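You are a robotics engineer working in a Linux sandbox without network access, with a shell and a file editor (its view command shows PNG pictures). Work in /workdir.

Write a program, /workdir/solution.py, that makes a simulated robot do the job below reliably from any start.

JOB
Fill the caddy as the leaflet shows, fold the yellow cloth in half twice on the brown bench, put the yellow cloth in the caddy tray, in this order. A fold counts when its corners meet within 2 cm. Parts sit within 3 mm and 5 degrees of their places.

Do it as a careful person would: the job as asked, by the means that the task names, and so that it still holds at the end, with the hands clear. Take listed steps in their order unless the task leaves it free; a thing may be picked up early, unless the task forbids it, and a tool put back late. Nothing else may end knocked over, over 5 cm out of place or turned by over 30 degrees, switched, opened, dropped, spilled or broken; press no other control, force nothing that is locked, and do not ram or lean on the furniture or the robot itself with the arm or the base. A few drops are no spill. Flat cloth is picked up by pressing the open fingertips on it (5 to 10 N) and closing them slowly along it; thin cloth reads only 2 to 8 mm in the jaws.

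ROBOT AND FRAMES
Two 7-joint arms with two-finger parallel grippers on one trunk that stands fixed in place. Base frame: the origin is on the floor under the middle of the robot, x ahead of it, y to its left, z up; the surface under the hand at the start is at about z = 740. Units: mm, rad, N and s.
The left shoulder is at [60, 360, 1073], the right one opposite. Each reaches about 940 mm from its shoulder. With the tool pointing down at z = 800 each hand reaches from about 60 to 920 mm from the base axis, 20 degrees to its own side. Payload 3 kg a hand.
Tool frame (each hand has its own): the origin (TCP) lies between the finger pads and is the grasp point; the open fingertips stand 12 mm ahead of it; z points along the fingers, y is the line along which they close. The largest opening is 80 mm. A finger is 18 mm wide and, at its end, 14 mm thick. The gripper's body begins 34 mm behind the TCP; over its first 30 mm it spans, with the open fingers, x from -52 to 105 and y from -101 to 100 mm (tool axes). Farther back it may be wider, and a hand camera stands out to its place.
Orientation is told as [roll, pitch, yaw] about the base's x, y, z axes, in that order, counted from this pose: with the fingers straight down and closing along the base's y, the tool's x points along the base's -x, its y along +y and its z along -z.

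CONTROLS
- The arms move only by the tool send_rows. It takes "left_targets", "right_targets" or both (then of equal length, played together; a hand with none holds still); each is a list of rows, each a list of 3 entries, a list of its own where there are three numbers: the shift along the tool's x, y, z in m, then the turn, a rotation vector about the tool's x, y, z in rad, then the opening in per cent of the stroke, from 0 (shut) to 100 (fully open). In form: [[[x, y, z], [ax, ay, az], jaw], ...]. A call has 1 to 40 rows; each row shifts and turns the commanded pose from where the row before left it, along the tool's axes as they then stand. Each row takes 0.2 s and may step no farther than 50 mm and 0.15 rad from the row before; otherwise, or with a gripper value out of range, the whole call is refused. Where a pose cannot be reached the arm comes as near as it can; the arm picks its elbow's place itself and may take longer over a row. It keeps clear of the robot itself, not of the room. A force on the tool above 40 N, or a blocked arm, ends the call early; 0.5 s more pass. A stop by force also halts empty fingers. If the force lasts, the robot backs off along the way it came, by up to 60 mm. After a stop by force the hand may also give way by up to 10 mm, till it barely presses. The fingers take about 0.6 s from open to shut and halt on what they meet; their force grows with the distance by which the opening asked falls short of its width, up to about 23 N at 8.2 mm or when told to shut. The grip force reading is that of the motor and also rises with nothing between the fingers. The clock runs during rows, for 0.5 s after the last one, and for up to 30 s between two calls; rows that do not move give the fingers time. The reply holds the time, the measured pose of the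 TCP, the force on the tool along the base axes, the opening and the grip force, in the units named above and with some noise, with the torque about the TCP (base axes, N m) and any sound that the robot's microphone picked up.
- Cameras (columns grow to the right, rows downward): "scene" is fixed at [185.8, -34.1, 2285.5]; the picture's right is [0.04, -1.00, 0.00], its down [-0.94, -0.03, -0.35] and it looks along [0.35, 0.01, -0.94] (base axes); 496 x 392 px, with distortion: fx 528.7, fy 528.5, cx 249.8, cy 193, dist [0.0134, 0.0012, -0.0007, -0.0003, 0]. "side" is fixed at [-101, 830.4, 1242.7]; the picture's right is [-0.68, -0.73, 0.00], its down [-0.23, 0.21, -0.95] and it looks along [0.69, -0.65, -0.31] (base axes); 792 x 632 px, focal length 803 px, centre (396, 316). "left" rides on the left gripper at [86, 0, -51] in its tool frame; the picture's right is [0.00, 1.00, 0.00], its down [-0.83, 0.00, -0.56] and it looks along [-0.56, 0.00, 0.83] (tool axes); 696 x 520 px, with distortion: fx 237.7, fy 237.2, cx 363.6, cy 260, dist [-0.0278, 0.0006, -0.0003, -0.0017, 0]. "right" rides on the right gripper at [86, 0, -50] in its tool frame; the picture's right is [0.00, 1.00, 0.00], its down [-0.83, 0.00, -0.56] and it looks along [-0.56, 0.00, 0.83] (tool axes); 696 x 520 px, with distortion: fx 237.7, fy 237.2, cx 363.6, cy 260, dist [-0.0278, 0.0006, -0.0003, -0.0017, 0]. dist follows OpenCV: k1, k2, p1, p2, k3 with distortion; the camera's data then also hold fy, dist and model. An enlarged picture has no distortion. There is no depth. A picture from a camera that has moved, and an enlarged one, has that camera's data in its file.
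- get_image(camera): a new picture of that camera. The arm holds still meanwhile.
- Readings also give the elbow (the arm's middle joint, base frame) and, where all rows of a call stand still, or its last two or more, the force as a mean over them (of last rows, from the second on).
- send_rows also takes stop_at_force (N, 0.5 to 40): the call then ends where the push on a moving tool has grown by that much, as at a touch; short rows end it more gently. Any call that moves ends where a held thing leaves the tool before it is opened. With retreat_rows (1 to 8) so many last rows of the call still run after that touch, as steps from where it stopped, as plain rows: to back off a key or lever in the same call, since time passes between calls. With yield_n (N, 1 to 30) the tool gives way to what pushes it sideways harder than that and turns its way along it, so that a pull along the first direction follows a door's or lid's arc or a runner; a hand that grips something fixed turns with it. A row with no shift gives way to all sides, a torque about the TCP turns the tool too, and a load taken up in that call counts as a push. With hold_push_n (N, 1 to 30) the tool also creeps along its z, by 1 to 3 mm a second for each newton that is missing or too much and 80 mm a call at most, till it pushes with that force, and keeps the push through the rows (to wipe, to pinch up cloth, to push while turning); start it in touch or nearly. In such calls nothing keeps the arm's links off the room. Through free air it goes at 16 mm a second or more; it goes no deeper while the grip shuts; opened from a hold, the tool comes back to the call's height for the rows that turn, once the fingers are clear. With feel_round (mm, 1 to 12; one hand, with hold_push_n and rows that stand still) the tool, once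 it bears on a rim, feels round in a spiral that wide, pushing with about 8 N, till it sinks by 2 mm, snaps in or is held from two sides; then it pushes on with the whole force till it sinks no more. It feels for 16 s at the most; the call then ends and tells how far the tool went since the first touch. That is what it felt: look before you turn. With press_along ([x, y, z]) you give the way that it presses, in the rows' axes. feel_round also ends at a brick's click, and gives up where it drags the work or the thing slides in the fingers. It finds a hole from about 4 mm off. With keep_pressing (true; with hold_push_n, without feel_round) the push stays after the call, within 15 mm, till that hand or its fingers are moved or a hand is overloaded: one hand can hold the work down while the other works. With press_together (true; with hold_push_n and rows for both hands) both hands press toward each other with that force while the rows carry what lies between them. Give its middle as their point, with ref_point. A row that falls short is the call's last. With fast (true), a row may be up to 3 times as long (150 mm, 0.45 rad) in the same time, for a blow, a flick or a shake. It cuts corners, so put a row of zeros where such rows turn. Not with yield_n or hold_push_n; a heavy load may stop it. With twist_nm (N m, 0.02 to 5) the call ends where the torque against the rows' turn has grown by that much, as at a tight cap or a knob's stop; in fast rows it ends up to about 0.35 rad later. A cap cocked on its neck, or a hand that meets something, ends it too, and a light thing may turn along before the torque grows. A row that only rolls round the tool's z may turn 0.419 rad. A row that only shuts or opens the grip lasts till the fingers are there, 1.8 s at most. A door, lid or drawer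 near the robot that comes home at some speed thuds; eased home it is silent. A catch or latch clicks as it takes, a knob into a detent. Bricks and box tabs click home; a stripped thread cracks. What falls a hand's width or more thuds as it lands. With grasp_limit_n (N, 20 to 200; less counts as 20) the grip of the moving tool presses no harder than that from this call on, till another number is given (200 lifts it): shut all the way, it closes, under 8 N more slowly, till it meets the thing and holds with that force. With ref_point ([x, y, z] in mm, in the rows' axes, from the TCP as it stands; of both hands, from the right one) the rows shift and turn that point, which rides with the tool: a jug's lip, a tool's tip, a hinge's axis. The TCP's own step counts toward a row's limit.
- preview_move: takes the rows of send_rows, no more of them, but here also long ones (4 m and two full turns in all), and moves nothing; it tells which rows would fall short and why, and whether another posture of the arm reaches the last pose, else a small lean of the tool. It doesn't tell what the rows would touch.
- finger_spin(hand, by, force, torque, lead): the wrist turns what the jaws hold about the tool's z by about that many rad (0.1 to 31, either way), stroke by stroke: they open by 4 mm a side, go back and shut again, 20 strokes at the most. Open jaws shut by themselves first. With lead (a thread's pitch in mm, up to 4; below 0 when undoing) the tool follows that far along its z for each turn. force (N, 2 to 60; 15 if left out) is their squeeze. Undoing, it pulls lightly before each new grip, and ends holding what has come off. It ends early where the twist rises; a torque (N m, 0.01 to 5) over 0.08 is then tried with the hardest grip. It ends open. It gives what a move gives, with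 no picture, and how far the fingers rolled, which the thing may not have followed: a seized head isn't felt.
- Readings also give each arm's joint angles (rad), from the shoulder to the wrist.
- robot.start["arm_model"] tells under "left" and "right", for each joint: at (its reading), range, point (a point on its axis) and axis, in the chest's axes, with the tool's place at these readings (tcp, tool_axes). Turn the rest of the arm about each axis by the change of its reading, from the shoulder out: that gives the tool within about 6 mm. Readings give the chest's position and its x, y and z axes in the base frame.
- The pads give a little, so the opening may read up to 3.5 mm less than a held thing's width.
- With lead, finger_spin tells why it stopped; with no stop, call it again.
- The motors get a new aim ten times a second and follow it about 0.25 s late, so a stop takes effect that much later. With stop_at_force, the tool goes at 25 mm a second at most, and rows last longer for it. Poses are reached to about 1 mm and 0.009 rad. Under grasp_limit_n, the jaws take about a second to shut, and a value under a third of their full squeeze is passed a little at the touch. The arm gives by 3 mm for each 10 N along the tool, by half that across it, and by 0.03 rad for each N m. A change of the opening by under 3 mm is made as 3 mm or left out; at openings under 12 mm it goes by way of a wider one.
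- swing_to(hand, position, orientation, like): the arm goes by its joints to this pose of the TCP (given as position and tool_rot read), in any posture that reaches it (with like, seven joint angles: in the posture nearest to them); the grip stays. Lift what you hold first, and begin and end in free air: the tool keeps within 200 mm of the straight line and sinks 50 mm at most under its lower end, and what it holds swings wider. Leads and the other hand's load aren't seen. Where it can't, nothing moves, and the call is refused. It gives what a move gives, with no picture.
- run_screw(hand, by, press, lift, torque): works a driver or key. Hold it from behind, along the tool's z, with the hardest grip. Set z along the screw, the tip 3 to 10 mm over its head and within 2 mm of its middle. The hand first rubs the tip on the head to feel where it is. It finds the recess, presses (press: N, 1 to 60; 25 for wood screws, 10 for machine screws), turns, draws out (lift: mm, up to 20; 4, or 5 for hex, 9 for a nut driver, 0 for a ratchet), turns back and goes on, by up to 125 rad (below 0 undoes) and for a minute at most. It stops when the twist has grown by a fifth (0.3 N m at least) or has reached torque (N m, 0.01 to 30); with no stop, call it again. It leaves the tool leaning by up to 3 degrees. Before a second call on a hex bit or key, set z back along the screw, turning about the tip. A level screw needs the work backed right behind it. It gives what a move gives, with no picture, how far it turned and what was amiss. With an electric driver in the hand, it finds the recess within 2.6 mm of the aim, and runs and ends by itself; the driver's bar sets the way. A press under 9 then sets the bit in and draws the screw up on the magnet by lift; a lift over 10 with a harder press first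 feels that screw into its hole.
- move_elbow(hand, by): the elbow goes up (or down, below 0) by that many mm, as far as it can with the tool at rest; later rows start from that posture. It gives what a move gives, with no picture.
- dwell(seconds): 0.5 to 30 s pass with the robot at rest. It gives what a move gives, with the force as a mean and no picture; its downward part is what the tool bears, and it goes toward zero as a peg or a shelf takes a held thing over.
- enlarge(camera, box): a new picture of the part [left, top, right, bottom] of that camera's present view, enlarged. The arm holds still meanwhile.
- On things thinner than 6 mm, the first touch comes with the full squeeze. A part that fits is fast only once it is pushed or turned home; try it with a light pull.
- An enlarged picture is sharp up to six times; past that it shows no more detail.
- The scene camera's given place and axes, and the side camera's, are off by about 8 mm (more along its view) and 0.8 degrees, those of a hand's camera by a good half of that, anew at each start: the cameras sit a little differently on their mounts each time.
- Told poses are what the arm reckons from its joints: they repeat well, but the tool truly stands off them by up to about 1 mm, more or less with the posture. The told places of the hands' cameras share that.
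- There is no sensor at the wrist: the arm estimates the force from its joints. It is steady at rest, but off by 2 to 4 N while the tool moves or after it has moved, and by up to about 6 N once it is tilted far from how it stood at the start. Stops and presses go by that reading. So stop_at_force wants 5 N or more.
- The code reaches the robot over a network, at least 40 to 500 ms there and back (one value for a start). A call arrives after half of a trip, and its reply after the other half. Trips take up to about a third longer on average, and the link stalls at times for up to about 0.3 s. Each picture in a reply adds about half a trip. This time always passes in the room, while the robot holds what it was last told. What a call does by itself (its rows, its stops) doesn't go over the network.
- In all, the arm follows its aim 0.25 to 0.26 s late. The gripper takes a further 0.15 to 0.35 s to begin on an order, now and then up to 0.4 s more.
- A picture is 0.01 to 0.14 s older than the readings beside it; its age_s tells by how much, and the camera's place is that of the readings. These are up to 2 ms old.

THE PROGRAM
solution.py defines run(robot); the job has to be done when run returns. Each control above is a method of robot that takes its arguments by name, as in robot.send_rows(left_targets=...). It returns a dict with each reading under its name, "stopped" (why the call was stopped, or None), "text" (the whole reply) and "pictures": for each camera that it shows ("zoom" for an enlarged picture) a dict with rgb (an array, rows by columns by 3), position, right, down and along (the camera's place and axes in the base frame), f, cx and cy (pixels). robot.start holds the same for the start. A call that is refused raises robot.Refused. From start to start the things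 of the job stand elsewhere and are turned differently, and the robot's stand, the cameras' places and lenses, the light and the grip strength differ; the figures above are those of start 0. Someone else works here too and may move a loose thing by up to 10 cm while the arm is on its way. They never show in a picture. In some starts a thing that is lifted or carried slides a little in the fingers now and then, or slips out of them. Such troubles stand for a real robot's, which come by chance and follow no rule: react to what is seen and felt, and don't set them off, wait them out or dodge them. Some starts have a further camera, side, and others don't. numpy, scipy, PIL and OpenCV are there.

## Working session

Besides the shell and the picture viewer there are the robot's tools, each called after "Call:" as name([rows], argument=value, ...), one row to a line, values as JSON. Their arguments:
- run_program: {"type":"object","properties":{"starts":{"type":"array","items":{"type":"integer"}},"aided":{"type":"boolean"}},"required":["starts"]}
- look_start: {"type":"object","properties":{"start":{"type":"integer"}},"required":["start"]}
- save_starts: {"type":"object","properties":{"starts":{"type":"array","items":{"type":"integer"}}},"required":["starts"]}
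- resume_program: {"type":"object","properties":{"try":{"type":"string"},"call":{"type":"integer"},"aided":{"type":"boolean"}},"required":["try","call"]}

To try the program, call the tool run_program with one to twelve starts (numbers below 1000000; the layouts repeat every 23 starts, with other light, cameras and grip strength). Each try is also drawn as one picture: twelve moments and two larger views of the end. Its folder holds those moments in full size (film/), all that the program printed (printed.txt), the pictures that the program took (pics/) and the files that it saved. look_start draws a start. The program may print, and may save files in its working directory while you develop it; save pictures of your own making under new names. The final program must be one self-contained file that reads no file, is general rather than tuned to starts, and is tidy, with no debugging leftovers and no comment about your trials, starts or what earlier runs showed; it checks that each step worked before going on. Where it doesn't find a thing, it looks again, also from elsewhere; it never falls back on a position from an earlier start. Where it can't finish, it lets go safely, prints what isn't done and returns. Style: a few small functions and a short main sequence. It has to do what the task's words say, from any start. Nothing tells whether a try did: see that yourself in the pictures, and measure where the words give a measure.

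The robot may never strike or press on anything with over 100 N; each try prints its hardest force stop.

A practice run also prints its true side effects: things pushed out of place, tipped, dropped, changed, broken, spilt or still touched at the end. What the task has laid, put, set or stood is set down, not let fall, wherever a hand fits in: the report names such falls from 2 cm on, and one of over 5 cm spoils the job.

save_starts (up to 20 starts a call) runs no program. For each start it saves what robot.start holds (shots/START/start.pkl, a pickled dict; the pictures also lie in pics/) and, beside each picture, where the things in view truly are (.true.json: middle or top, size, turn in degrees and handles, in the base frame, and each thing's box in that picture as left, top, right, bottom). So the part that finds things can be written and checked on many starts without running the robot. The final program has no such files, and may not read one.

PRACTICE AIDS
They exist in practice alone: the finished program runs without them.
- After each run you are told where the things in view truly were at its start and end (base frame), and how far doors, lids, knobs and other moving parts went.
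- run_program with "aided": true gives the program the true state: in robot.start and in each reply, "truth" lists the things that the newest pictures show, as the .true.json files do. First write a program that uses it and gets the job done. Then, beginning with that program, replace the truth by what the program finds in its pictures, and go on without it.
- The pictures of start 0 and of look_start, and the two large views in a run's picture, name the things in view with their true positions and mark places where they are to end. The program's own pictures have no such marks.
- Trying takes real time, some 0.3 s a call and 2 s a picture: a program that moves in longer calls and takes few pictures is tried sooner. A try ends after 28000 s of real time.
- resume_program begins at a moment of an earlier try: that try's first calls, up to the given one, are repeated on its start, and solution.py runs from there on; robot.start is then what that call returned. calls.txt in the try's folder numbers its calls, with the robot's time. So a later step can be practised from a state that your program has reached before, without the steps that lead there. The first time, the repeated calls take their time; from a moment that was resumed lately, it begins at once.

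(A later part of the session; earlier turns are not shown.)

```bash
cd /workdir; sed -n 1,330p dev/fill.py
```

```text
# ---------------------------------------------------------------- what is where

PLAIN_POSTURE = [-0.4, -0.1, 0.0, 2.3, 0.0, 0.95, -0.4]


class Scene:
    """The last seen places: the parts' feet and axes, the caddy, the bench's front edge, and points on the cloth and the leaflet."""

    def __init__(self):
        self.poses, self.seated = {}, []
        self.caddy, self.caddy_axes, self.front = None, LEVEL, None
        self.heap = self.leaflet = np.zeros((0, 3))
        self.doubtful = self.caddy_lost = False

    @property
    def loose(self):
        return [part for part in PARTS if part not in self.seated]

    @property
    def cloth(self):
        return np.median(self.heap, axis=0) if len(self.heap) else self.caddy + [0, 400, 0]

    @property
    def tray(self):
        return self.caddy + self.caddy_axes @ vec(60, 0, SEAT - BLOCK)

    def over_tray(self, points, margin=0):
        return (np.abs((points - self.tray) @ self.caddy_axes)[..., :2] < vec(102, 117) + margin).all(-1)

    def lane(self, x, span=290):
        """Where the middle of two hands this far apart is x beyond the bench's front edge, to the left of the caddy."""
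        return vec(self.front + x, max(0, self.caddy[1] + 245 + span / 2), BENCH)

    def hole(self, part):
        return self.caddy + self.caddy_axes @ part.hole

    def seat(self, part):
        return at(self.hole(part), SEAT)

    def caddy_balls(self):
        """Balls (x, y, z, radius) on the caddy's floor, its block and its tray's rim."""
        top = grid(np.linspace(-170, 170, 29), np.linspace(-125, 125, 22))
        block, inner = top[:, 0] < -55, (np.abs(top[:, :2] - (60, 0)) < (100, 115)).all(1)
        points = np.vstack([top + (SEAT - BLOCK) * UP, top[block], top[~block & ~inner] + 17 * UP])
        return as_balls(self.caddy + points @ self.caddy_axes.T, 0)

    def part_balls(self, without=None):
        poses = {**self.poses, **{part: (self.seat(part), LEVEL) for part in self.seated}}
        return [part.balls(*pose) for part, pose in poses.items() if part is not without]

    def obstacles(self, without=None):
        """Balls that fill the parts and the clutter."""
        return np.vstack(self.part_balls(without) + [as_balls(self.heap, -6), as_balls(self.leaflet, -6)])

    def fixtures(self):
        """Balls that fill all but the cloth."""
        return np.vstack(self.part_balls() + [self.caddy_balls(), as_balls(self.leaflet, 0)])


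def as_balls(points, radius):
    return np.column_stack([points, np.full(len(points), radius)])


def yellow(view):
    red, blue = view.tint[..., 0], view.tint[..., 1]
    return ((blue + 0.5 * red < -0.14) & (-0.22 < red) & (red < 0.03 - 0.12 * blue)).astype(np.float32)


def find_clutter(views):
    """Points on the heaped cloth and on the leaning leaflet."""
    ground = grid(np.arange(530, 1100, 12), np.arange(-900, 900, 12)) + BENCH * UP
    heap, leaflet = [np.zeros((0, 3))], [np.zeros((0, 3))]
    for view in views:
        cloth = cv2.erode(yellow(view), np.ones((3, 3)))
        near = ground[norm((ground - view.eye)[:, :2]) < 420]
        heap += [near[sample(cloth, view.pixels(near + 25 * UP)) > 0.5] + h * UP for h in (20, 50)]
        white = cv2.erode((likeness(view, "white") > 0.3).astype(np.float32), np.ones((5, 5)))
        sheet = ground[(sample(white, view.pixels(ground)) > 0.5) & (ground[:, 0] > 880) & (np.abs(ground[:, 1] - view.eye[1]) < 350)]
        if len(sheet) > 20:
            leaflet.append(sheet + 1.5 * (sheet[:, :1] - np.percentile(sheet[:, 0], 3)) * UP)
    return np.unique(np.vstack(heap), axis=0), np.unique(np.vstack(leaflet), axis=0)


def other(hand):
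    return HANDS[hand == "left"]


def parked(hand):
    return vec(470, 540 * SIDE[hand], 1060), aim(), 80


def viewpoint(hand, target, yaw, height, back=0.0):
    """A reachable pose from which the hand's camera has the target in the open part of its picture."""
    return *within_reach(hand, at(target, height) - back * ahead(yaw), aim(yaw)), 80


def go(bot, hand, *path, within=8, **options):
    """Moves one hand along a path while the other one stays out of the way."""
    paths = {hand: path}
    if norm(bot.pos(other(hand)) - parked(other(hand))[0]) > 20:
        paths[other(hand)] = [parked(other(hand))]
    stopped = bot.both(paths, **options)
    if stopped or norm(bot.pos(hand) - path[-1][0]) > within:
        log("SHORT", bot.pos(hand), path[-1][0], re.findall(r"\(row.*", bot.state["text"]))
        raise Trouble(f"the {hand} hand did not get there: {stopped}")


def rise(bot, hand, z=BENCH + 190):
    if bot.pos(hand)[2] < z - 5:
        bot.move(hand, (at(bot.pos(hand), z), None, None))


def unwind(bot, hands=HANDS):
    """Brings arms that have wound themselves toward their joints' limits back to their plain posture."""
    for hand in hands:
        if np.abs(bot.state[hand + "_joint angles"])[[2, 4]].max() > 1.1:
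            log("UNWIND", hand, vec(*bot.state[hand + "_joint angles"]))
            if norm(bot.pos(hand) - parked(hand)[0]) > 80:
                bot.move(hand, parked(hand))
            bot.swing(hand, *parked(hand)[:2], PLAIN_POSTURE)
            log("UNWOUND", hand, vec(*bot.state[hand + "_joint angles"]))


def look_from(bot, hand, pose):
    go(bot, hand, pose, pose, within=np.inf)
    return bot.look(hand)


def look_with_both(bot, poses):
    bot.both({h: [poses[h], poses[h]] for h in HANDS})
    return [bot.look(h) for h in HANDS]


def overviews(bot):
    """Pairs of views that together cover the bench."""
    for x, left, right, z in ((670, 380, -400, 1100), (600, 130, -200, 1130), (680, 560, -560, 1020), (720, 230, -170, 1000)):
        yield look_with_both(bot, {"left": (vec(x, left, z), aim(), 80), "right": (vec(x, right, z), aim(), 80)})


def survey(bot, scene):
    """Finds the standing parts, the caddy and the clutter, from more places if need be; returns the views."""
    views, found, caddy = [], {p: (None, -1.0) for p in PARTS}, (None, None, -1.0)
    for new in overviews(bot):
        views += new
        found = {p: max(found[p], scan_standing(p, new), key=lambda f: f[1]) for p in PARTS}
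        caddy = max(caddy, scan_for_caddy(new, PARTS), key=lambda c: c[2])
        if len(views) > 2 and caddy[2] > SEEN and all(score > SEEN + 0.1 for _, score in found.values()):
            break
    log("survey", len(views), {p.name: (f[0].round(), round(f[1], 2)) for p, f in found.items()}, caddy[0], caddy[2])
    if caddy[2] < SEEN:
        raise Trouble("the caddy was not found")
    scene.caddy, scene.caddy_axes = caddy[:2]
    scene.poses = {p: (foot, LEVEL) for p, (foot, score) in found.items() if score > SEEN}
    scene.heap, scene.leaflet = find_clutter(views)
    return views


def calibrate_cameras(bot, scene, views):
    """Views the parts and the holes from several sides, corrects the hand cameras' told places, and fits the caddy to its holes."""
    feet = {p: foot for p, (foot, _) in scene.poses.items()}
    targets = {"left": np.median(list(feet.values()), axis=0), "right": np.mean([scene.hole(p) for p in PARTS], 0)}
    for turned, height, back in ((1.0, 0, 30), (0.0, -30, 0), (-1.1, 0, 30)):
        views = views + look_with_both(bot, {
            h: viewpoint(h, targets[h], turned * SIDE[h], height + (975 if h == "left" else 930), back - 40 * (h == "right")) for h in HANDS})
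    bot.mount, where = calibrate(views, {**feet, **{HOLE[p]: scene.hole(p) for p in PARTS}})
    scene.poses = {p: (where[p], LEVEL) for p in feet}
    seen, model = vec(*[where[HOLE[p]] for p in PARTS]), vec(*[p.hole for p in PARTS])
    a, b = model - model.mean(0), seen - seen.mean(0)
    scene.caddy_axes = turn(np.arctan2(np.cross(a, b)[:, 2].sum(), (a * b).sum()) * UP)
    scene.caddy = seen.mean(0) - scene.caddy_axes @ model.mean(0)
    log("mount", bot.mount, scene.caddy, scene.caddy_axes[1, 0], {p.name: f[0].round(1) for p, f in scene.poses.items()})


def front_in(view):
    """The x at which the view shows the bench's brown giving way to the floor's grey, and how sharply."""
    xs = view.eye[0] + np.arange(-190, 0, 0.5)
    pixels = view.pixels(grid(xs, view.eye[1] + np.arange(-200, 60, 4)).reshape(len(xs), -1, 3) + BENCH * UP)
    warmth = np.clip(sample(view.tint[..., 0] - view.tint[..., 1], pixels), -0.4, 0)
    rise = np.median(gaussian_filter1d(warmth, 3, axis=0, order=1) * view.shows(pixels), 1)
    return xs[rise.argmax()], rise.max()


def find_front(bot, scene):
    """Measures the bench's front edge, to the left of the caddy."""
    for x, y in ((-120, 330), (-150, 420), (-80, 380)):
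        scene.front, contrast = front_in(look_from(bot, "left", viewpoint("left", scene.caddy + [x, y, 0], -np.pi / 2, 980)))
        log("front", scene.front, contrast)
        if contrast > 0.008:
            return
    raise Trouble("the bench's front edge was not found")


def look_for(bot, scene, part, views):
    """Finds a part wherever it has got to; unless it plainly stands, it is also looked at from close by."""
    inspected = []
    for _ in range(4):
        score, foot, axes = scan_for(part, views, scene.seat(part))
        middle = foot + part.height / 2 * axes[:, 2]
        log("SCAN", part.name, round(score, 2), middle.round(1), np.degrees([np.arctan2(axes[1, 2], axes[0, 2]), np.arccos(axes[2, 2])]).round(), tr(bot, part))
        if score > 0.3 and stands(foot, axes) or any(norm(middle - place) < 60 for place in inspected):
            break
        hand = HANDS[int(middle[1] < 0)]
        views += [look_from(bot, hand, viewpoint(hand, middle + [0, 60 * k, 0], bearing(hand, middle) - 0.5 * k, BENCH + 200)) for k in (-1, 1)]
        inspected.append(middle)
    if score > 0.05 and upright(axes) and norm(foot - scene.seat(part)) < 5:
        scene.seated.append(part)
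    elif score > 0.05:
        scene.poses[part] = foot, axes


def take_stock(bot, scene):
    """Looks over the whole bench anew, and searches for what is no longer where it was."""
    unwind(bot)
    views = sum(overviews(bot), [])
    if scene.caddy_lost:
        middle, axes, score = scan_for_caddy(views, scene.loose)
        if score < 0.15:
            raise Trouble("the caddy was not found")
        scene.caddy, scene.caddy_axes = middle, axes
    scene.heap, scene.leaflet = find_clutter(views)
    for part in scene.loose:
        score, foot, axes = judge(part, views, *scene.poses.pop(part)) if part in scene.poses else (0, None, None)
        log("stock", part.name, round(score, 2))
        if score > 0.25 and stands(foot, axes):
            scene.poses[part] = foot, axes
        else:
            look_for(bot, scene, part, views)
    scene.doubtful = scene.caddy_lost = False


# ---------------------------------------------------------------- choosing grips

# Boxes round the gripper's body, its camera and the wrist, in tool axes with y mirrored, and the corners that may meet the bench.
HULL = vec(((-52, 0, -110), (40, 103, -34)), ((40, 0, -110), (105, 26, -38)), ((100, 0, -115), (130, 26, -66)), ((-56, 0, -270), (56, 56, -100)))
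KEEL = vec((-52, 0, -34), (105, 0, -38), (130, 0, -66))
TILTS = np.radians([0, 8, 15, 22, 28, 33, 37, 41, -12, -24, -34, -42])

# A hand grips a part at a height along it with the tool's axes here, and brings its foot to goal with the axes there.
Plan = namedtuple("Plan", "merit hand height here goal there")


def clearance(position, axes, boxes, balls):
    q = (balls[:, :3] - position) @ axes
    q[:, 1] = np.abs(q[:, 1])
    return (norm(np.maximum(np.maximum(boxes[:, :1] - q, q - boxes[:, 1:]), 0)) - balls[:, 3]).min(initial=100)


def surroundings(scene, part, foot):
    """The balls near foot that the fingers have to keep clear of, and those for the rest of the hand."""
    things, caddy = (b[norm(b[:, :2] - foot[:2]) < 300] for b in (scene.obstacles(part), scene.caddy_balls()))
    return things if foot[2] == SEAT else np.vstack([things, caddy]), np.vstack([things, caddy])


def merit_of(hand, near, position, axes, opening):
    """About the mm of room that the hand has at this pose, less what it costs the arm."""
    reach, y = spare_reach(hand, position, axes), opening / 2
    if reach < 0 or abs(yaw_of(hand, axes) + 0.9 * SIDE[hand]) > 3.0:
        return -100.0
    fingers = vec(((-10, 0, -14), (10, y + 15, 12)), ((-12, 0, -34), (12, y + 40, -10)))
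    keel = position + KEEL @ axes.T
    room = min(clearance(position, axes, fingers, near[0]), clearance(position, axes, HULL, near[1]),
               (keel[keel[:, 0] > 480, 2] - BENCH + 4).min(initial=30), 30)
    return min(room, 9 + 0.25 * room) - 0.3 * max(0, 20 - reach) - 20 * (room < 1)


def best_axes(hand, near, position, tilt, opening):
    """(merit, axes) for the best yaw of a hand with this tilt."""
    choices = [(off, aim(bearing(hand, position) - SIDE[hand] * off, tilt)) for off in np.radians(np.arange(-90, 191, 10))]
    return max(((merit_of(hand, near, position, axes, opening) - 2.5 * abs(off) - 8 * abs(tilt * np.sin(off)), axes)
                for off, axes in choices), key=first)


def opening_for(part, height):
    return min(80, part.width(height) + 24)


def plans_to(scene, part, goal):
    """Plans to carry an upright part to the goal: one for each hand and tilt that may do."""
    foot = scene.poses[part][0]
    near_foot, near_goal = surroundings(scene, part, foot), surroundings(scene, part, goal)
    for hand, tilt in product(HANDS, TILTS):
        height = part.hold_at(tilt)
        end = at(goal, max(goal[2] + height, (BLOCK + 16) * (goal[2] == SEAT)))
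        merit, there = best_axes(hand, near_goal, end, tilt, part.width(height) + 12)
        if merit > -15:
            merit_here, here = best_axes(hand, near_foot, foot + height * UP, tilt, opening_for(part, height))
            merit = min(merit, merit_here) + 0.1 * max(merit, merit_here) - 7 * abs(tilt - 0.15) - 0.8 * (height - part.hold)
            yield Plan(merit + CHANCE.uniform(0, 0.5), hand, height, here, goal, there)


def free_spots(scene, part):
    """Free places on the bench that both hands reach, the best first."""
    spots = grid(scene.front + np.arange(55, 240, 20), np.arange(-240, 260, 20)) + BENCH * UP
    things = np.vstack([scene.obstacles(part), scene.caddy_balls()])
    room = norm(spots[:, None, :2] - things[:, :2]).min(1) - part.radius
    far = np.maximum(*[norm((spots - shoulder(h))[:, :2]) for h in HANDS])
    merit = np.minimum(room, 90) - 0.6 * np.maximum(far - 740, 0) - 0.02 * far - 1000 * (room < 25) - 0.7 * edge_risk(scene, spots)
    return spots[np.argsort(-merit)[:13:4]]


def edge_risk(scene, points):
    """How far the points lie within the strip from which a dropped part might roll off the bench."""
    return np.maximum(scene.front + 130 - points[:, 0], 0)


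def can_follow(bot, hand, *poses):
    """Whether the arm could go down to each of the poses in turn."""
    way = [(position + lift * UP, axes, None) for position, axes, *_ in poses for lift in (90, 0, 90)]
    return bot.reaches({hand: way[:-1], other(hand): [parked(other(hand))]})


def plan_standing(bot, scene, part, home):
    """The next carry for an upright part: into its hole if that is wanted and goes well, else to a place that both hands reach."""
    def first_to_do(plans, least):
        for plan in sorted((plan for plan in plans if plan.merit > least), key=first, reverse=True)[:10]:
            if can_follow(bot, plan.hand, (foot + plan.height * UP, plan.here), (plan.goal + plan.height * UP, plan.there)):
                return plan
            log("unreachable", round(plan.merit, 1), plan.hand, plan.goal)

    foot, spots = scene.poses[part][0], free_spots(scene, part)
    elsewhere = (norm(spots - foot) > 90) | (not stands(*scene.poses[part]))
    direct, good = list(plans_to(scene, part, scene.seat(part))) if home else [], 5 if elsewhere.all() else -15
    relays = (plan._replace(merit=plan.merit - 3) for spot in spots[elsewhere] for plan in plans_to(scene, part, spot))
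    return first_to_do(direct, good) or first_to_do([plan for plan in direct if plan.merit <= good] + list(relays), -15)


def grip_point(part, foot, axes, height):
    """The point on the part's axis at this height, or as near above it as the fingertips allow."""
```

```bash
cd /workdir; sed -n 331,620p dev/fill.py
```

```text
    point, balls = foot + height * axes[:, 2], part.balls(foot, axes)
    return at(point, max(point[2], (balls[:, 2] - balls[:, 3]).min() + 16))


def can_stand(held):
    """Whether a hand that holds a part like this can stand it on the bench."""
    return held[1][2, 2] < -0.53 and ((KEEL - held[0]) @ held[1][:, 2]).min() > 1


def lifts(scene, part):
    """(merit, hand, height, position, axes, how it is then held) for grips on a fallen part; those that can stand it up count most."""
    foot, own = scene.poses[part]
    near, heading = surroundings(scene, part, foot), yaw_of("left", own)
    for hand, yaw, tilt in product(HANDS, np.arange(0, 6, np.pi / (1 + 2 * (abs(own[2, 2]) > 0.98))), np.radians([-42, -34, -20, 0, 14, 26, 33])):
        axes, found = aim(heading + yaw, tilt), []
        for height in part.grips():
            position = grip_point(part, foot, own, height)
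            held = in_tool(position, axes, foot, own)
            if clearance(position, axes, HULL, as_balls(foot + part.points @ own.T, 0)) > 2:
                merit = merit_of(hand, near, position, axes, opening_for(part, height) - 6) + 20 * can_stand(held)
                found.append((merit - 3 * abs(tilt) - 0.04 * abs(height - part.height / 2) + CHANCE.uniform(0, 2), hand, height, position, axes, held))
        yield max(found, key=first, default=(-100.0,))


def settings(scene, part, hand, height, held):
    """(merit, foot, tool's pose) for setting a held part on a free spot: upright if the grip allows, else lying ready for a grip that does."""
    for spot in free_spots(scene, part):
        near = surroundings(scene, part, spot)
        for heading in np.radians(np.arange(0, 360, 30)):
            own = leaning(heading, 0 if can_stand(held) else np.pi / 2)
            foot = spot if can_stand(held) else spot + part.radius * UP - part.height / 2 * own[:, 2]
            position, axes, _ = tool_pose(held, foot, own @ held[1].T)
            merit = merit_of(hand, near, position, axes, part.width(height) + 12)
            if not can_stand(held):
                merit = min(merit, merit_of(hand, near, grip_point(part, foot, own, part.hold), aim(heading, -0.73), 60))
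                merit -= 2 * abs(yaw_of(hand, own) + 2.3 * SIDE[hand])
            yield merit - 2 * abs(yaw_of(hand, axes) + 1.4 * SIDE[hand]) + CHANCE.uniform(0, 2), foot, (position, axes, None)


def plan_fallen(bot, scene, part):
    """A plan that the arm can follow to stand a fallen part up, or at least to lay it where that can be done."""
    for merit, *lift in sorted(lifts(scene, part), key=first, reverse=True):
        if merit < -8:
            break
        hand, height, position, axes, held = lift
        log("lift", round(merit, 1), hand, height, np.degrees([yaw_of(hand, axes), np.arcsin(axes[2, 0] * -1)]).round(), can_stand(held))
        if can_follow(bot, hand, (position, axes)):
            for room, foot, pose in sorted(settings(scene, part, hand, height, held), key=first, reverse=True)[:16:2]:
                if room > -8 and can_follow(bot, hand, (position, axes), pose):
                    return Plan(merit, hand, height, axes, foot, pose[1])


def next_carry(bot, scene, part):
    """The part to be carried next and the plan for it: this one, or else the neighbour that hems it in."""
    unwind(bot)
    foot = scene.poses[part][0]
    for mover in sorted(scene.poses, key=lambda p: norm(scene.poses[p][0] - foot))[:3]:
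        plan = plan_standing(bot, scene, mover, mover is part) if upright(scene.poses[mover][1]) else plan_fallen(bot, scene, mover)
        if plan:
            return mover, plan
    raise Trouble(f"the {part.name} cannot be reached")


# ---------------------------------------------------------------- filling the caddy

HOVER = 42.0
DEV_PART = []


def refresh(scene, view):
    """Follows the standing parts that this view shows in a new place."""
    for part, (foot, axes) in list(scene.poses.items()):
        if stands(foot, axes) and view.shows(view.pixels(part.box(foot, margin=0))).mean() > 0.6 and search(part, view, foot, 9, 3)[1] < SEEN:
            found, score = search(part, view, foot, 120, 5)
            if score > SEEN + 0.1:
                log("MOVED", part.name, foot, found, score)
                scene.poses[part] = search(part, view, found, 6)[0], axes


def spot(scene, part, view):
    """Measures a part from above, if it is still about where it was."""
    foot, axes = planned = scene.poses[part]
    refresh(scene, view)
    shifts = square(14, 1)
    scores = part.scores(view, foot, shifts, axes) * sharpness(part, view, foot, axes, shifts) ** 2
    log("spot", part.name, foot + shifts[scores.argmax()], round(scores.max(), 3), tr(bot, part))
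    if scene.poses[part] is not planned or scores.max() < 0.02:
        raise Trouble(f"the {part.name} has been moved")
    return fit_pose(part, [view], foot + shifts[scores.argmax()], axes, play_of(foot, axes) / 4)


def pick(bot, scene, part, plan):
    """Grips a part, measuring it on the way down. Returns its foot and axes in the tool's frame."""
    hand, axes = plan.hand, plan.here
    high = max(BENCH + 170, part.box(*scene.poses[part])[:, 2].max() + 35) + 60 * max(axes[2, 0], 0)
    hover = at(grip_point(part, *scene.poses[part], plan.height), high), axes, opening_for(part, plan.height)
    go(bot, hand, (at(bot.pos(hand), max(bot.pos(hand)[2], high)), None, None), hover, hover)
    views = [bot.look(hand)]
    pose = spot(scene, part, views[0])
    for near in (False, True):
        point = grip_point(part, *pose, plan.height)
        point[2] = point[2] if near else max(point[2] + 36, part.box(*pose, 0)[:, 2].max() + 18)
        go(bot, hand, (at(point, bot.pos(hand)[2]), axes, None), *[(point, axes, None)] * 2, **{"stop_at_force": 8} if near else {})
        views.append(bot.look(hand, part.box(*pose)))
        pose = fit_pose(part, views, *pose, play_of(*pose))
        seen = sharpness(part, views[-1], *pose, np.zeros((1, 3)))[0]
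        log("located", pose[0], round(seen, 2), tr(bot, part))
        if seen < (0.55 if stands(*pose) else 0.35):
            raise Trouble(f"the {part.name} has been moved")
    go(bot, hand, (grip_point(part, *pose, plan.height), axes, None))
    bot.grip(hand, 0)
    log("gripped", bot.gap(hand), bot.pos(hand) - pose[0], bot.force(hand), tr(bot, part))
    if abs(bot.gap(hand) - part.width(plan.height) + 1) > 4:
        raise Trouble(f"the {part.name} was missed")
    del scene.poses[part]
    return in_tool(bot.pos(hand), bot.rot(hand), *pose)


def in_tool(position, axes, foot, own):
    """A part's foot and axes in the tool's frame; its y is taken along the line on which the fingers close."""
    along = axes.T @ own[:, 2]
    across = unit(np.cross([0, -np.copysign(1, along[0]), 0], along))
    return axes.T @ (foot - position), np.column_stack([across, np.cross(along, across), along])


def in_base(bot, hand, held):
    return bot.pos(hand) + bot.rot(hand) @ held[0], bot.rot(hand) @ held[1]


def tool_pose(held, foot, axes):
    """The tool's pose, with about the given axes, that has the held part at foot and exactly upright or level."""
    along = axes @ held[1][:, 2]
    axes = turn(np.cross(along, UP if along[2] > 0.7 else unit(at(along, 0)))) @ axes
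    return foot - axes @ held[0], axes, None


def headroom(balls, part, held, position, axes):
    """The height at which the hand and the part pass well over everything here, even if the part slides down in the fingers."""
    balls, spine = balls[norm(balls[:, :2] - position[:2]) < 280], part.balls(position + axes @ held[0], axes @ held[1])[::3, :3]
    near = norm(balls[:, None, :2] - spine[:, :2]) < part.radius + balls[:, 3:] + 20
    z = position[2] + HOVER + 4 + (np.where(near, balls[:, 2:3] + balls[:, 3:], BENCH).max(0, initial=BENCH) - spine[:, 2]).max()
    while clearance(at(position, z), axes, HULL, balls) < 25:
        z += 10
    return z


def carry_over(bot, scene, part, hand, held, goal, axes):
    """Carries the held part to a little above the goal, by the way on which a fall would do the least harm."""
    end, balls = tool_pose(held, goal + HOVER * UP, axes), np.vstack([scene.obstacles(), scene.caddy_balls()])
    shares = np.linspace(0, 1, int(norm(end[0] - bot.pos(hand)) / 25) + 6)
    line, turning = np.linspace(bot.pos(hand), end[0], len(shares)), blend(hand, bot.rot(hand), end[1], shares)
    routes = []
    for lane, pull in [(0, 0)] + [(scene.front + x, 1) for x in (70, 100, 130, 160, 200)]:
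        way = line + np.outer(np.interp(shares, (0, 0.2, 0.85, 1), (0, pull, pull, 0)) * (lane - line[:, 0]), (1, 0, 0))
        way[:, 2] = maximum_filter1d([headroom(balls, part, held, *pose) for pose in zip(way, turning)], 3)
        risk = 40 + way[:, 2] - way[:, 2].min() + 1.2 * edge_risk(scene, way) + 80 * scene.over_tray(way, 20)
        routes.append((norm(np.diff(way, axis=0)) @ risk[1:], [(position, axes, None) for position, axes in zip(way, turning)]))
    routes = [route for _, route in sorted(routes, key=first)]
    route = next((route for route in routes if bot.reaches({hand: route[::3] + [end]})), routes[0])
    log("carry", [r is route for r in routes].index(True), vec(*[r[0] for r in route[::4]]).round().astype(int).tolist())
    go(bot, hand, *route, end, end, step=30)


def look_at_held(bot, hand, part, held, also):
    """Measures how the part now sits in the fingers, in an enlarged view that includes the points also."""
    foot, axes = in_base(bot, hand, held)
    view = bot.look(hand, np.vstack([part.box(foot, axes), also]))
    slides = (grid([0], [-1, 0, 1]) @ axes.T - np.arange(-12, 40, 0.6)[:, None, None] * axes[:, 2]).reshape(-1, 3)
    found = []
    for pitch in np.radians(np.arange(-12, 12.1, 0.75)):
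        turned = axes @ turn([0, pitch, 0])
        place = bot.pos(hand) + turned @ axes.T @ (foot - bot.pos(hand))
        scores = sharpness(part, view, place, turned, slides) - 0.5 * abs(pitch)
        found.append((scores.max(), place + slides[scores.argmax()], turned))
    new = fit_pose(part, [view], *max(found, key=first)[1:], vec(0.3, 1, 2, 0.006, 0.006))
    log("slide", round(max(found, key=first)[0], 2), axes.T @ (new[0] - foot), np.degrees(axes.T @ new[1][:, 2])[:2], new[0], tr(bot, part))
    return in_tool(bot.pos(hand), bot.rot(hand), *new), view


def find_hole(scene, part, whole, close):
    """Measures the part's hole and updates the caddy's place, from two views above the hole; None if the caddy is gone."""
    shifts = square(12, 1.5)
    scores = sum(np.maximum(HOLE[p].scores(whole, scene.hole(p), shifts), 0) for p in scene.loose)
    if scores.max() > 0.1 * len(scene.loose) + 0.05:
        middle, scene.caddy_axes = fit_caddy([whole, close], scene.loose, scene.caddy + shifts[scores.argmax()], scene.caddy_axes)
        scene.caddy = at(middle, BLOCK)
        return fit_pose(HOLE[part], [close], middle + scene.caddy_axes @ part.hole)[0]


def lower(bot, hand, held, level, depth, axes, floor):
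    """Lowers the held part's foot to the point level, and gently on by depth till it touches; the fingertips stay above floor.

    Returns how far below level it got."""
    for above in (16, 9, 4):
        bot.move(hand, tool_pose(held, level + above * UP, axes), step=14)
        log("near", (turn(-yaw_of(hand, axes) * UP) @ (in_base(bot, hand, held)[0] - level - above * UP)), [tr(bot, p) for p in DEV_PART])
    position, axes, _ = tool_pose(held, level - (depth + 2) * UP, axes)
    bot.move(hand, (at(position, max(position[2], floor - 12 * axes[2, 2] + 9 * abs(axes[2, 0]))), axes, None), step=1.6, stop_at_force=5)
    return level[2] - in_base(bot, hand, held)[0][2]


def insert(bot, scene, part, hand, held, axes):
    """Lowers the held part into its hole; if it meets the rim, lifts it, looks and tries a little to one side."""
    carry_over(bot, scene, part, hand, held, scene.hole(part), axes)
    for nudge in ((0, 0), (0, 0), (-1.2, 0), (1.2, 0), (0, 1), (0, -1)):
        held, close = look_at_held(bot, hand, part, held, scene.hole(part) + (part.bore + 8) * circle(8))
        hole = find_hole(scene, part, bot.look(hand), close)
        if hole is None:
            scene.doubtful = scene.caddy_lost = True
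            break
        depth = lower(bot, hand, held, hole + turn(yaw_of(hand, axes) * UP) @ at(nudge, 0), BLOCK - SEAT, axes, hole[2] + 2)
        log("INSERT", part.name, nudge, round(depth, 1), hole, bot.force(hand), tr(bot, part))
        if depth > 8:
            return True
        go(bot, hand, *[tool_pose(held, hole + HOVER * UP, axes)] * 2, step=25)
    return False


def set_down(bot, scene, part, hand, held, foot, axes):
    """Stands or lays the held part on the bench."""
    carry_over(bot, scene, part, hand, held, foot, axes)
    held, _ = look_at_held(bot, hand, part, held, bot.pos(hand))
    depth = lower(bot, hand, held, foot + 5 * UP, 10, axes, BENCH)
    scene.poses[part] = (foot, LEVEL) if foot[2] == BENCH else in_base(bot, hand, held)
    log("stand", round(depth, 1), tr(bot, part))


def carry(bot, scene, part, plan):
    """Takes a part to the plan's goal: its hole, or a place on the bench. A part that will not go in is stood on the bench again."""
    _, hand, height, _, goal, axes = plan
    DEV_PART[:] = [part]
    log("PLAN", part.name, np.round(plan[0], 1), hand, round(height), [np.degrees([yaw_of(hand, a), -np.arcsin(a[2, 0])]).round() for a in (plan.here, axes)], goal)
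    held = pick(bot, scene, part, plan)
    if goal[2] == SEAT and not insert(bot, scene, part, hand, held, axes):
        goal = free_spots(scene, part)[0]
        axes = best_axes(hand, surroundings(scene, part, goal), goal + height * UP, -np.arcsin(axes[2, 0]), opening_for(part, height))[1]
    if goal[2] != SEAT:
        set_down(bot, scene, part, hand, held, goal, axes)
    bot.grip(hand, part.width(height) + 12)
    rise(bot, hand)
    log("left", tr(bot, part))
    if goal[2] == SEAT:
        score = search(part, bot.look(hand), scene.seat(part), 3, 1)[1]
        log("seated", round(score, 2))
        if score < SEEN / 2:
            raise Trouble(f"the {part.name} is not seen in its hole")
        scene.seated.append(part)


def let_go(bot):
    """Sets down whatever the hands still hold, opens them and lifts them clear."""
    for hand in HANDS:
        if bot.jaw[hand] == 0 and bot.gap(hand) > 8:
            bot.move(hand, (at(bot.pos(hand), BENCH + 16), None, None), step=4, stop_at_force=5)
        bot.grip(hand, min(80, bot.gap(hand) + 20))
        rise(bot, hand)


def put_in(bot, scene, part):
    """Gets a part into its hole; after any trouble, everything is looked at anew."""
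    searches = 0
    for _ in range(14):
        try:
            if scene.doubtful or part not in scene.poses:
                take_stock(bot, scene)
                searches = 0 if part in scene.poses else searches + 1
            if part in scene.poses:
                carry(bot, scene, *next_carry(bot, scene, part))
        except Trouble as trouble:
            log("TROUBLE", trouble, bot.gap("left"), bot.gap("right"), tr(bot, part))
            let_go(bot)
            log("TROUBLE", tr(bot, part))
            scene.doubtful = True
        if part in scene.seated:
            return
        if searches > 1:
            raise Trouble(f"the {part.name} was not found")
    raise Trouble(f"the {part.name} could not be put in its place")


def fill_caddy(bot, scene):
    for part in PARTS:
        put_in(bot, scene, part)
```

```bash
cd /workdir; sed -n 1,320p dev/cloth.py
```

```text
# ---------------------------------------------------------------- seeing the cloth

SIZE = 314.0


def heading_of(left, right):
    """The direction that is forward for two hands at these points."""
    return np.arctan2(right[0] - left[0], left[1] - right[1])


class Outline:
    """The cloth's outline on a level, from one view: its rim in steps of 2 mm, and how deep points lie inside it."""

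    def __init__(self, view, near, level=BENCH, reach=400):
        self.eye, self.level, self.origin = view.eye, level, at(near, level + 2) - vec(reach, reach, 0)
        ground = self.origin + grid(np.arange(2 * reach), np.arange(2 * reach))
        mask = (sample(yellow(view), view.pixels(ground)) > 0.5).astype(np.uint8).reshape(2 * reach, -1)
        contours = cv2.findContours(cv2.morphologyEx(mask, cv2.MORPH_OPEN, np.ones((2, 2))), cv2.RETR_EXTERNAL, cv2.CHAIN_APPROX_NONE)[0]
        contour = max(contours, key=cv2.contourArea, default=np.zeros((1, 1, 2), np.int32))
        self.area = cv2.contourArea(contour)
        if self.area < 5000:
            raise Trouble("the cloth was not seen")
        mask = cv2.drawContours(0 * mask, [contour], 0, 1, -1)
        self.inside = cv2.distanceTransform(mask, cv2.DIST_L2, 5)
        self.points = ground[mask.ravel() > 0][::37]
        self.middle = self.points.mean(0)
        rim = gaussian_filter1d(contour[:, 0, ::-1].astype(float), 1.5, axis=0, mode="wrap")
        run = np.r_[0, np.cumsum(norm(np.diff(rim, axis=0)))]
        steps = np.arange(0, run[-1], 2)
        self.rim = self.origin + np.column_stack([np.interp(steps, run, rim[:, 0]), np.interp(steps, run, rim[:, 1]), 0 * steps])
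        self.whole = view.shows(view.pixels(self.rim + 6 * unit(self.rim - self.middle))).all()

    def depth(self, points):
        return sample(self.inside, (points - self.origin)[..., 1::-1])

    def still_in(self, view):
        """Whether another view shows the cloth where it was, at one of the heights that it may have."""
        points = self.points[self.depth(self.points) > 6]
        pixels = view.pixels(points + np.linspace(0, 0.15, 4)[:, None, None] * (self.eye - points))
        found = sample(yellow(view), pixels).max(0)[view.shows(pixels).all(0)]
        log("still", found.mean(), len(found))
        return found.sum() >= 0.92 * len(found)

    def angles(self, chord):
        """The inner angle (degrees) at each point of the rim, between chords of this length."""
        a, b = (unit(np.roll(self.rim, k * chord // 2, 0) - self.rim) for k in (-1, 1))
        return np.degrees(np.arccos(np.clip((a * b).sum(1), -1, 1))) + 180 * (self.depth(self.rim + 5 * unit(a + b)) < 1)

    def tips(self):
        """The places where the rim turns sharply outward, each with its likeness to a free corner."""
        near, far = self.angles(20), self.angles(44)
        sharp = np.flatnonzero((near < 148) & (near == minimum_filter1d(near, 25, mode="wrap")))
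        return [(self.rim[i], np.exp(-((near[i] - 94) / 22) ** 2 - ((far[i] - 92) / 22) ** 2)) for i in sharp]

    def corners(self):
        """Near left, near right, far right and far left corner."""
        return vec(*[self.rim[(self.rim @ ahead(k * np.pi / 4)).argmax()] for k in (3, -3, -1, 1)])

    def oblong(self, widths, lengths):
        """Whether it is four-sided, with its sides across and along the base's x within these ranges."""
        c = self.corners()
        sides = norm(c - np.roll(c, -1, 0))
        fill = self.area / (norm(np.cross(c[0] - c[2], c[1] - c[3])) / 2)
        log("oblong", sides, round(fill, 3))
        return all(a < side < b for side, (a, b) in zip(sides, [widths, lengths] * 2)) and 0.95 < fill < 1.11

    def lies_open(self, drooping):
        """Whether it is spread out, with a whole straight edge and its two corners toward the robot."""
        left, right = self.corners()[:2]
        inward = ahead(heading_of(left, right))
        if drooping:
            return abs(norm(left - right) - SIZE + 5) < 15 and self.area > 0.68 * SIZE ** 2 and inward[0] > 0.9
        free = [max((like for tip, like in self.tips() if norm(tip - corner) < 8), default=0) for corner in (left, right)]
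        straight = self.depth(np.linspace(left, right, 12)[1:-1] + 12 * inward).min() > 1 and ((self.rim - left) @ inward).min() > -14
        log("open", round(norm(left - right)), np.round(free, 2), straight, round(self.area / SIZE ** 2, 2))
        return straight and min(free) > 0.35 and abs(norm(left - right) - SIZE) < 9 and self.area > 0.72 * SIZE ** 2 and inward[0] > 0.9

    def spots_near(self, hand, point, heading, front):
        """(cost, place, closing direction) for the spots near the point at which both open fingertips stand on the cloth."""
        spots = point + square(75, 1.5)
        for closing in heading + np.radians([0, -22, 22, -45, 45, -68, 68, -90, 90]):
            outward = SIDE[hand] * ahead(closing + np.pi / 2)
            pads = spots[:, None] + (PINCH / 2 + 7) * vec(-1, 0, 1)[:, None] * ahead(closing)
            fits = (self.depth(pads) > 8).all(1) & (self.depth(pads + 8 * outward) > 7).all(1) & (pads[..., 0] > front + 6).all(1)
            cost = np.where(fits, norm(spots - point) + 16 * abs(closing - heading), np.inf)
            if fits.any() and abs(closing) < 1.9:
                yield cost.min(), at(spots[cost.argmin()], self.level), closing


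def stagger(view, cloth, k):
    """How far apart the layers' corners lie that a close view shows at the outline's k-th corner."""
    corners, steps = cloth.corners(), np.arange(-22, 42, 0.25)
    ways = unit(corners[[k - 1, k + 1]] - corners[k])
    points = corners[k] + (grid(steps, steps)[:, :2] @ ways).reshape(len(steps), -1, 3)
    light = np.log(sample(view.soft, view.pixels(points)) + 30)
    slopes = [norm(gaussian_filter(light, (1.3, 1.3, 0), order=order)) for order in ((0, 1, 0), (1, 0, 0))]
    edges = [uniform_filter1d(maximum_filter1d(slopes[i] - slopes[1 - i], 3, axis=1 - i), 12, axis=i, origin=-6) for i in (0, 1)]
    meeting = np.minimum(*edges) * (cloth.depth(points + 5 * ways.sum(0)) > 0)
    found = points[(meeting > 0.02) & (meeting == maximum_filter(meeting, 13))]
    return norm(found[:, None] - found).max(initial=0)


def see_cloth(bot, scene, near):
    """The cloth's outline from above; the left hand looks where it is expected, then round about."""
    withdraw(bot, "right")
    for around in (None, None, 0, None, 300, None, -300, None):
        place = near if around is None else scene.lane(180) + [0, around, 0]
        try:
            follow(bot, [{"left": raised(bot, 140)["left"]}] + [{"left": viewpoint("left", place - [30, 0, 0], 0.0, 1080)}] * 2, within=40)
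            cloth = Outline(bot.look("left"), place)
            near = cloth.middle
            if norm(near[:2] - place[:2]) < 150:
                cloth = Outline(bot.look("left", near + 1.15 * (cloth.rim - near)), near, reach=300)
                log("SEEN", round(cloth.area / SIZE ** 2, 2), cloth.whole, trc(bot))
                if cloth.whole:
                    return cloth
        except Trouble:
            unwind(bot)
    raise Trouble("the cloth was not found")


def see_tray(bot, scene):
    """The outline of the cloth in the tray, if it is there."""
    tray = scene.tray
    look = viewpoint("right", tray + [20, 0, 0], np.pi, 1000, 60)
    withdraw(bot, "left")
    follow(bot, [{"right": raised(bot, 190)["right"]}] + [{"right": look}] * 2, within=np.inf)
    try:
        cloth = Outline(bot.look("right", tray + square(130, 130)), tray, SEAT + 4, 200)
    except Trouble:
        return None
    log("TRAY", round(cloth.area / SIZE ** 2, 3), np.abs((cloth.rim - tray) @ scene.caddy_axes).max(0)[:2], rel(bot))
    return cloth if scene.over_tray(cloth.middle) else None


# ---------------------------------------------------------------- pinching and laying the cloth

PINCH = 52.0


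def tool_at(tip, axes, opening=0.0):
    """The tool's pose with the lowest edge of its fingertips at the height of tip."""
    return tip - 12 * axes[:, 2] + (9 * abs(axes[2, 0]) + (opening / 2 + 14) * abs(axes[2, 1])) * UP, axes, opening


def cloth_axes(hand, closing, tilt, lean=0.0):
    """Tool axes that close in this direction, with the wrist tilted outward and leaning back."""
    return turn(-lean * ahead(closing + np.pi / 2)) @ aim(closing - SIDE[hand] * np.pi / 2, tilt)


def stances(hand, scene, spots):
    """(cost, (place, closing direction, tilt), pose) for the ways in which the hand can stand on these spots, the best first."""
    balls, found = scene.fixtures(), []
    for cost, place, closing in spots:
        for tilt in np.arange(-0.5, 0.4, 0.07):
            pose = tool_at(place, cloth_axes(hand, closing, tilt))[:2]
            spare = min(spare_reach(hand, *pose), clearance(*pose, HULL, balls), 18)
            if spare > 4:
                found.append((cost + 25 * abs(tilt - 0.15) - 1.5 * spare, (place, closing, tilt), pose))
    return sorted(found, key=lambda f: f[0])


def arms_apart(poses):
    """Whether neither wrist comes under the other arm, and the hands have room."""
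    wrists = {h: (position - 207 * axes[:, 2])[:2] for h, (position, axes) in poses.items()}
    arms = {h: np.linspace(wrists[h], shoulder(h)[:2], 30) for h in HANDS}
    return all(norm(arms[h] - wrists[other(h)]).min() > 150 for h in HANDS) and room_between(*poses.values()) > 14


def pairings(choices):
    """Grips for both hands out of each one's stances, the best first."""
    for pair in sorted(product(*choices), key=lambda pair: pair[0][0] + pair[1][0]):
        if arms_apart({h: stance[2] for h, stance in zip(HANDS, pair)}):
            yield {h: stance[1] for h, stance in zip(HANDS, pair)}


def standing(grips, height, opening):
    """The hands' poses this high over their grips {hand: (place, closing direction, tilt)}."""
    return {h: tool_at(place + height * UP, cloth_axes(h, closing, tilt), opening) for h, (place, closing, tilt) in grips.items()}


def paths(poses):
    return {h: [pose[h] for pose in poses] for h in poses[0]}


def holds_cloth(bot, hand):
    return bot.jaw[hand] == 0 and bot.gap(hand) > 0.8


def follow(bot, poses, within=12, **options):
    """Moves through poses {hand: (position, axes, opening)}, and checks that the hands arrive and keep what they held."""
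    holding = [h for h in poses[0] if holds_cloth(bot, h) and poses[-1][h][2] == 0]
    stopped = bot.both(paths(poses), **options)
    if not all(holds_cloth(bot, h) for h in holding):
        raise Trouble("the cloth slipped out")
    if max(norm(bot.pos(h) - pose[0]) for h, pose in poses[-1].items()) > within:
        log("SHORT", {h: (bot.pos(h), pose[0]) for h, pose in poses[-1].items()}, re.findall(r"\(row.*", bot.state["text"]))
        raise Trouble(f"a hand did not get there: {stopped}")


def raised(bot, height):
    return {h: (at(bot.pos(h), max(bot.pos(h)[2], BENCH + height)), None, bot.jaw[h]) for h in HANDS}


def withdraw(bot, hand):
    """Takes a hand up and away to its side, turning it only when it is clear of the other."""
    up = at(bot.pos(hand), max(bot.pos(hand)[2], BENCH + 150))
    away = up + 130 * unit(at(parked(hand)[0] - up, 0)) + 60 * UP
    if norm(up - parked(hand)[0]) > 20:
        path = [(up, None, max(bot.jaw[hand], 26)), (away, None, None), parked(hand)]
        bot.move(hand, *path)
        if norm(bot.pos(hand) - parked(hand)[0]) > 100:
            bot.move(other(hand), (bot.pos(other(hand)) + 170 * UP, None, None))
            bot.move(hand, *path[1:])
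        unwind(bot, [hand])


def press(bot, hands, openings):
    """Runs the fingers through the openings while their tips press on the cloth; goes on from where a stop left them."""
    for _ in range(3):
        if not bot.play({h: [[[0, 0, 0], [0, 0, 0], opening / 0.8] for opening in openings] for h in hands}, hold_push_n=11):
            break
        openings = [opening for opening in openings if opening < max(map(bot.gap, hands))] or [0]


def check_unmoved(bot, hand, cloth):
    if not cloth.still_in(bot.look(hand)):
        raise Trouble("the cloth has been moved")


def pinch(bot, cloth, grips):
    """Pinches up the cloth where it was seen; if a hand comes up empty, the pleats are spread out again."""
    hands = list(grips)
    log("AT", *[f"{g[0][0]:.0f} {g[0][1]:.0f} {np.cos(g[1]):.2f} {np.sin(g[1]):.2f}" for g in grips.values()])
    check_unmoved(bot, hands[0], cloth)
    follow(bot, [standing(grips, 12, PINCH)] * 2, step=30)
    press(bot, hands, [PINCH] * 4 + list(np.linspace(PINCH, 0, 8)) + [0])
    bot.both(paths([standing(grips, z, 0) for z in (8, 20, 20)]))
    log("pinched", gaps(bot), trc(bot))
    if not all(holds_cloth(bot, h) for h in hands):
        bot.both(paths([standing(grips, 6, 0)]))
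        press(bot, hands, [0] * 3 + list(np.linspace(6, PINCH, 7)) + [PINCH] * 2)
        bot.both(paths([standing(grips, z, PINCH) for z in (20, 130)]))
        raise Trouble("the pinch did not take")


class Hold:
    """Both hands on the cloth, side by side: the ways to their grips and from there to a place over the bench's front."""

    TILT = 0.25

    def __init__(self, grips, front):
        self.grips, self.front = grips, front
        left, right = (grips[h][0] for h in HANDS)
        self.span, middle, heading = norm(left - right) - 2, (left + right) / 2, heading_of(left, right)
        near = HANDS[int(heading < 0)]
        self.approach = [standing(grips, z, PINCH) for z in (150, 130, 130)]
        self.approach[0][near] = self.approach[0][near][0] + 110 * SIDE[near] * ahead(heading + np.pi / 2), *self.approach[0][near][1:]
        self.lift = [standing({h: (self.side(h, at(middle + t * (front - middle), BENCH), (1 - t) * heading), (1 - t) * closing, tilt + t * (self.TILT - tilt))
                               for h, (_, closing, tilt) in grips.items()}, max(t * (front[2] - BENCH), 220), 0)
                     for t in np.linspace(0, 1, 7)]
        self.way = paths(self.approach + [standing(grips, 0, PINCH)] + self.lift)

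    def side(self, hand, middle, heading=0.0):
        return middle + SIDE[hand] * self.span / 2 * ahead(heading + np.pi / 2)

    def pose(self, middle, lean=0.0, opening=0.0):
        return {h: tool_at(self.side(h, middle), cloth_axes(h, 0, self.TILT, lean), opening) for h in HANDS}

    def stretch(self, bot):
        """Draws the hands apart till the cloth between them is taut."""
        self.span = 410.0
        follow(bot, [self.pose(self.front)], within=np.inf, step=2.5, stop_at_force=6)
        self.span = norm(np.subtract(*[bot.pos(h) + 12 * bot.rot(h)[:, 2] for h in HANDS])) - 7
        log("stretched", round(self.span), gaps(bot), trc(bot))


# ---------------------------------------------------------------- opening the cloth out

def tip_pairs(cloth, held, doubt):
    """Pairs of tips by which to lift the cloth, the most promising first; doubt shuffles them.

    A heap is best taken by its two ends, anything wider by the free corners of a long edge, away from where it was last held."""
    heap, pairs = cloth.area < 0.33 * SIZE ** 2, []
    for (a, a_free), (b, b_free) in permutations(cloth.tips(), 2):
        heading, length = heading_of(a, b), norm(a - b)
        beside = (cloth.points - a) @ ahead(heading)
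        outside = min((beside > 0).mean(), (beside < 0).mean())
        again = sum(min((norm(p[:2] - place[:2]) for place, _ in held.values()), default=100) < 75 for p in (a, b))
        merit = (length + 0.5 * norm(vec(a, b) - cloth.middle).sum()) / SIZE + 0.25 * (a_free + b_free) - 0.3 * again * cloth.area / SIZE ** 2
        if abs(heading) < 1.85 and length > 170 and (heap or length < SIZE + 25):
            pairs.append((merit - 0.3 * (again > 1) - 0.05 * abs(heading) - (0 if heap else 3 * outside) + CHANCE.normal(0, 0.04 * doubt), a, b))
    pairs.sort(key=lambda p: -p[0])
    log("pairs", [(round(p[0], 2), *p[1][:2].round(), *p[2][:2].round()) for p in pairs[:4]])
    return [tips for merit, *tips in pairs[:5] if merit > pairs[0][0] - 0.4]


def opening_holds(scene, cloth, pairs, held, doubt):
    """Holds near the pairs of tips. Where an edge is too short, a hem is turned in: the hand that last felt more cloth grips beside it."""
    thick = [h for h in held if held[h][1] > max(gap for _, gap in held.values()) - 0.5]
    for tips in pairs:
        heading, length = heading_of(*tips), norm(tips[0] - tips[1])
        hem = np.clip(min(SIZE - length - 3, (length - 185) / max(len(thick), 1)), 0, 60) * (cloth.area > 0.6 * SIZE ** 2 and abs(heading) < 0.6)
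        aims = [tip - SIDE[h] * ahead(heading + np.pi / 2) * hem * (h in thick) + CHANCE.uniform(0, 5 * min(doubt, 4)) * unit(cloth.middle - tip)
                for h, tip in zip(HANDS, tips)]
        choices = [stances(h, scene, cloth.spots_near(h, aim_at, heading, scene.front)) for h, aim_at in zip(HANDS, aims)]
        log("flap", "".join(h[0] for h in thick), round(hem))
        for grips in islice(pairings(choices), 0, 20, 6):
            yield Hold(grips, scene.lane(70, length) + 315 * UP)


def spread(bot, scene, cloth, hold):
    """Lifts the cloth with both hands, stretches it, and draws it over the bench's front edge.

    Returns {hand: (where it let go, the thickness that it held)}."""
    log("hold", {h: (g[0][:2].round(), round(np.degrees(g[1])), round(g[2], 2)) for h, g in hold.grips.items()})
    follow(bot, hold.approach)
    pinch(bot, cloth, hold.grips)
```

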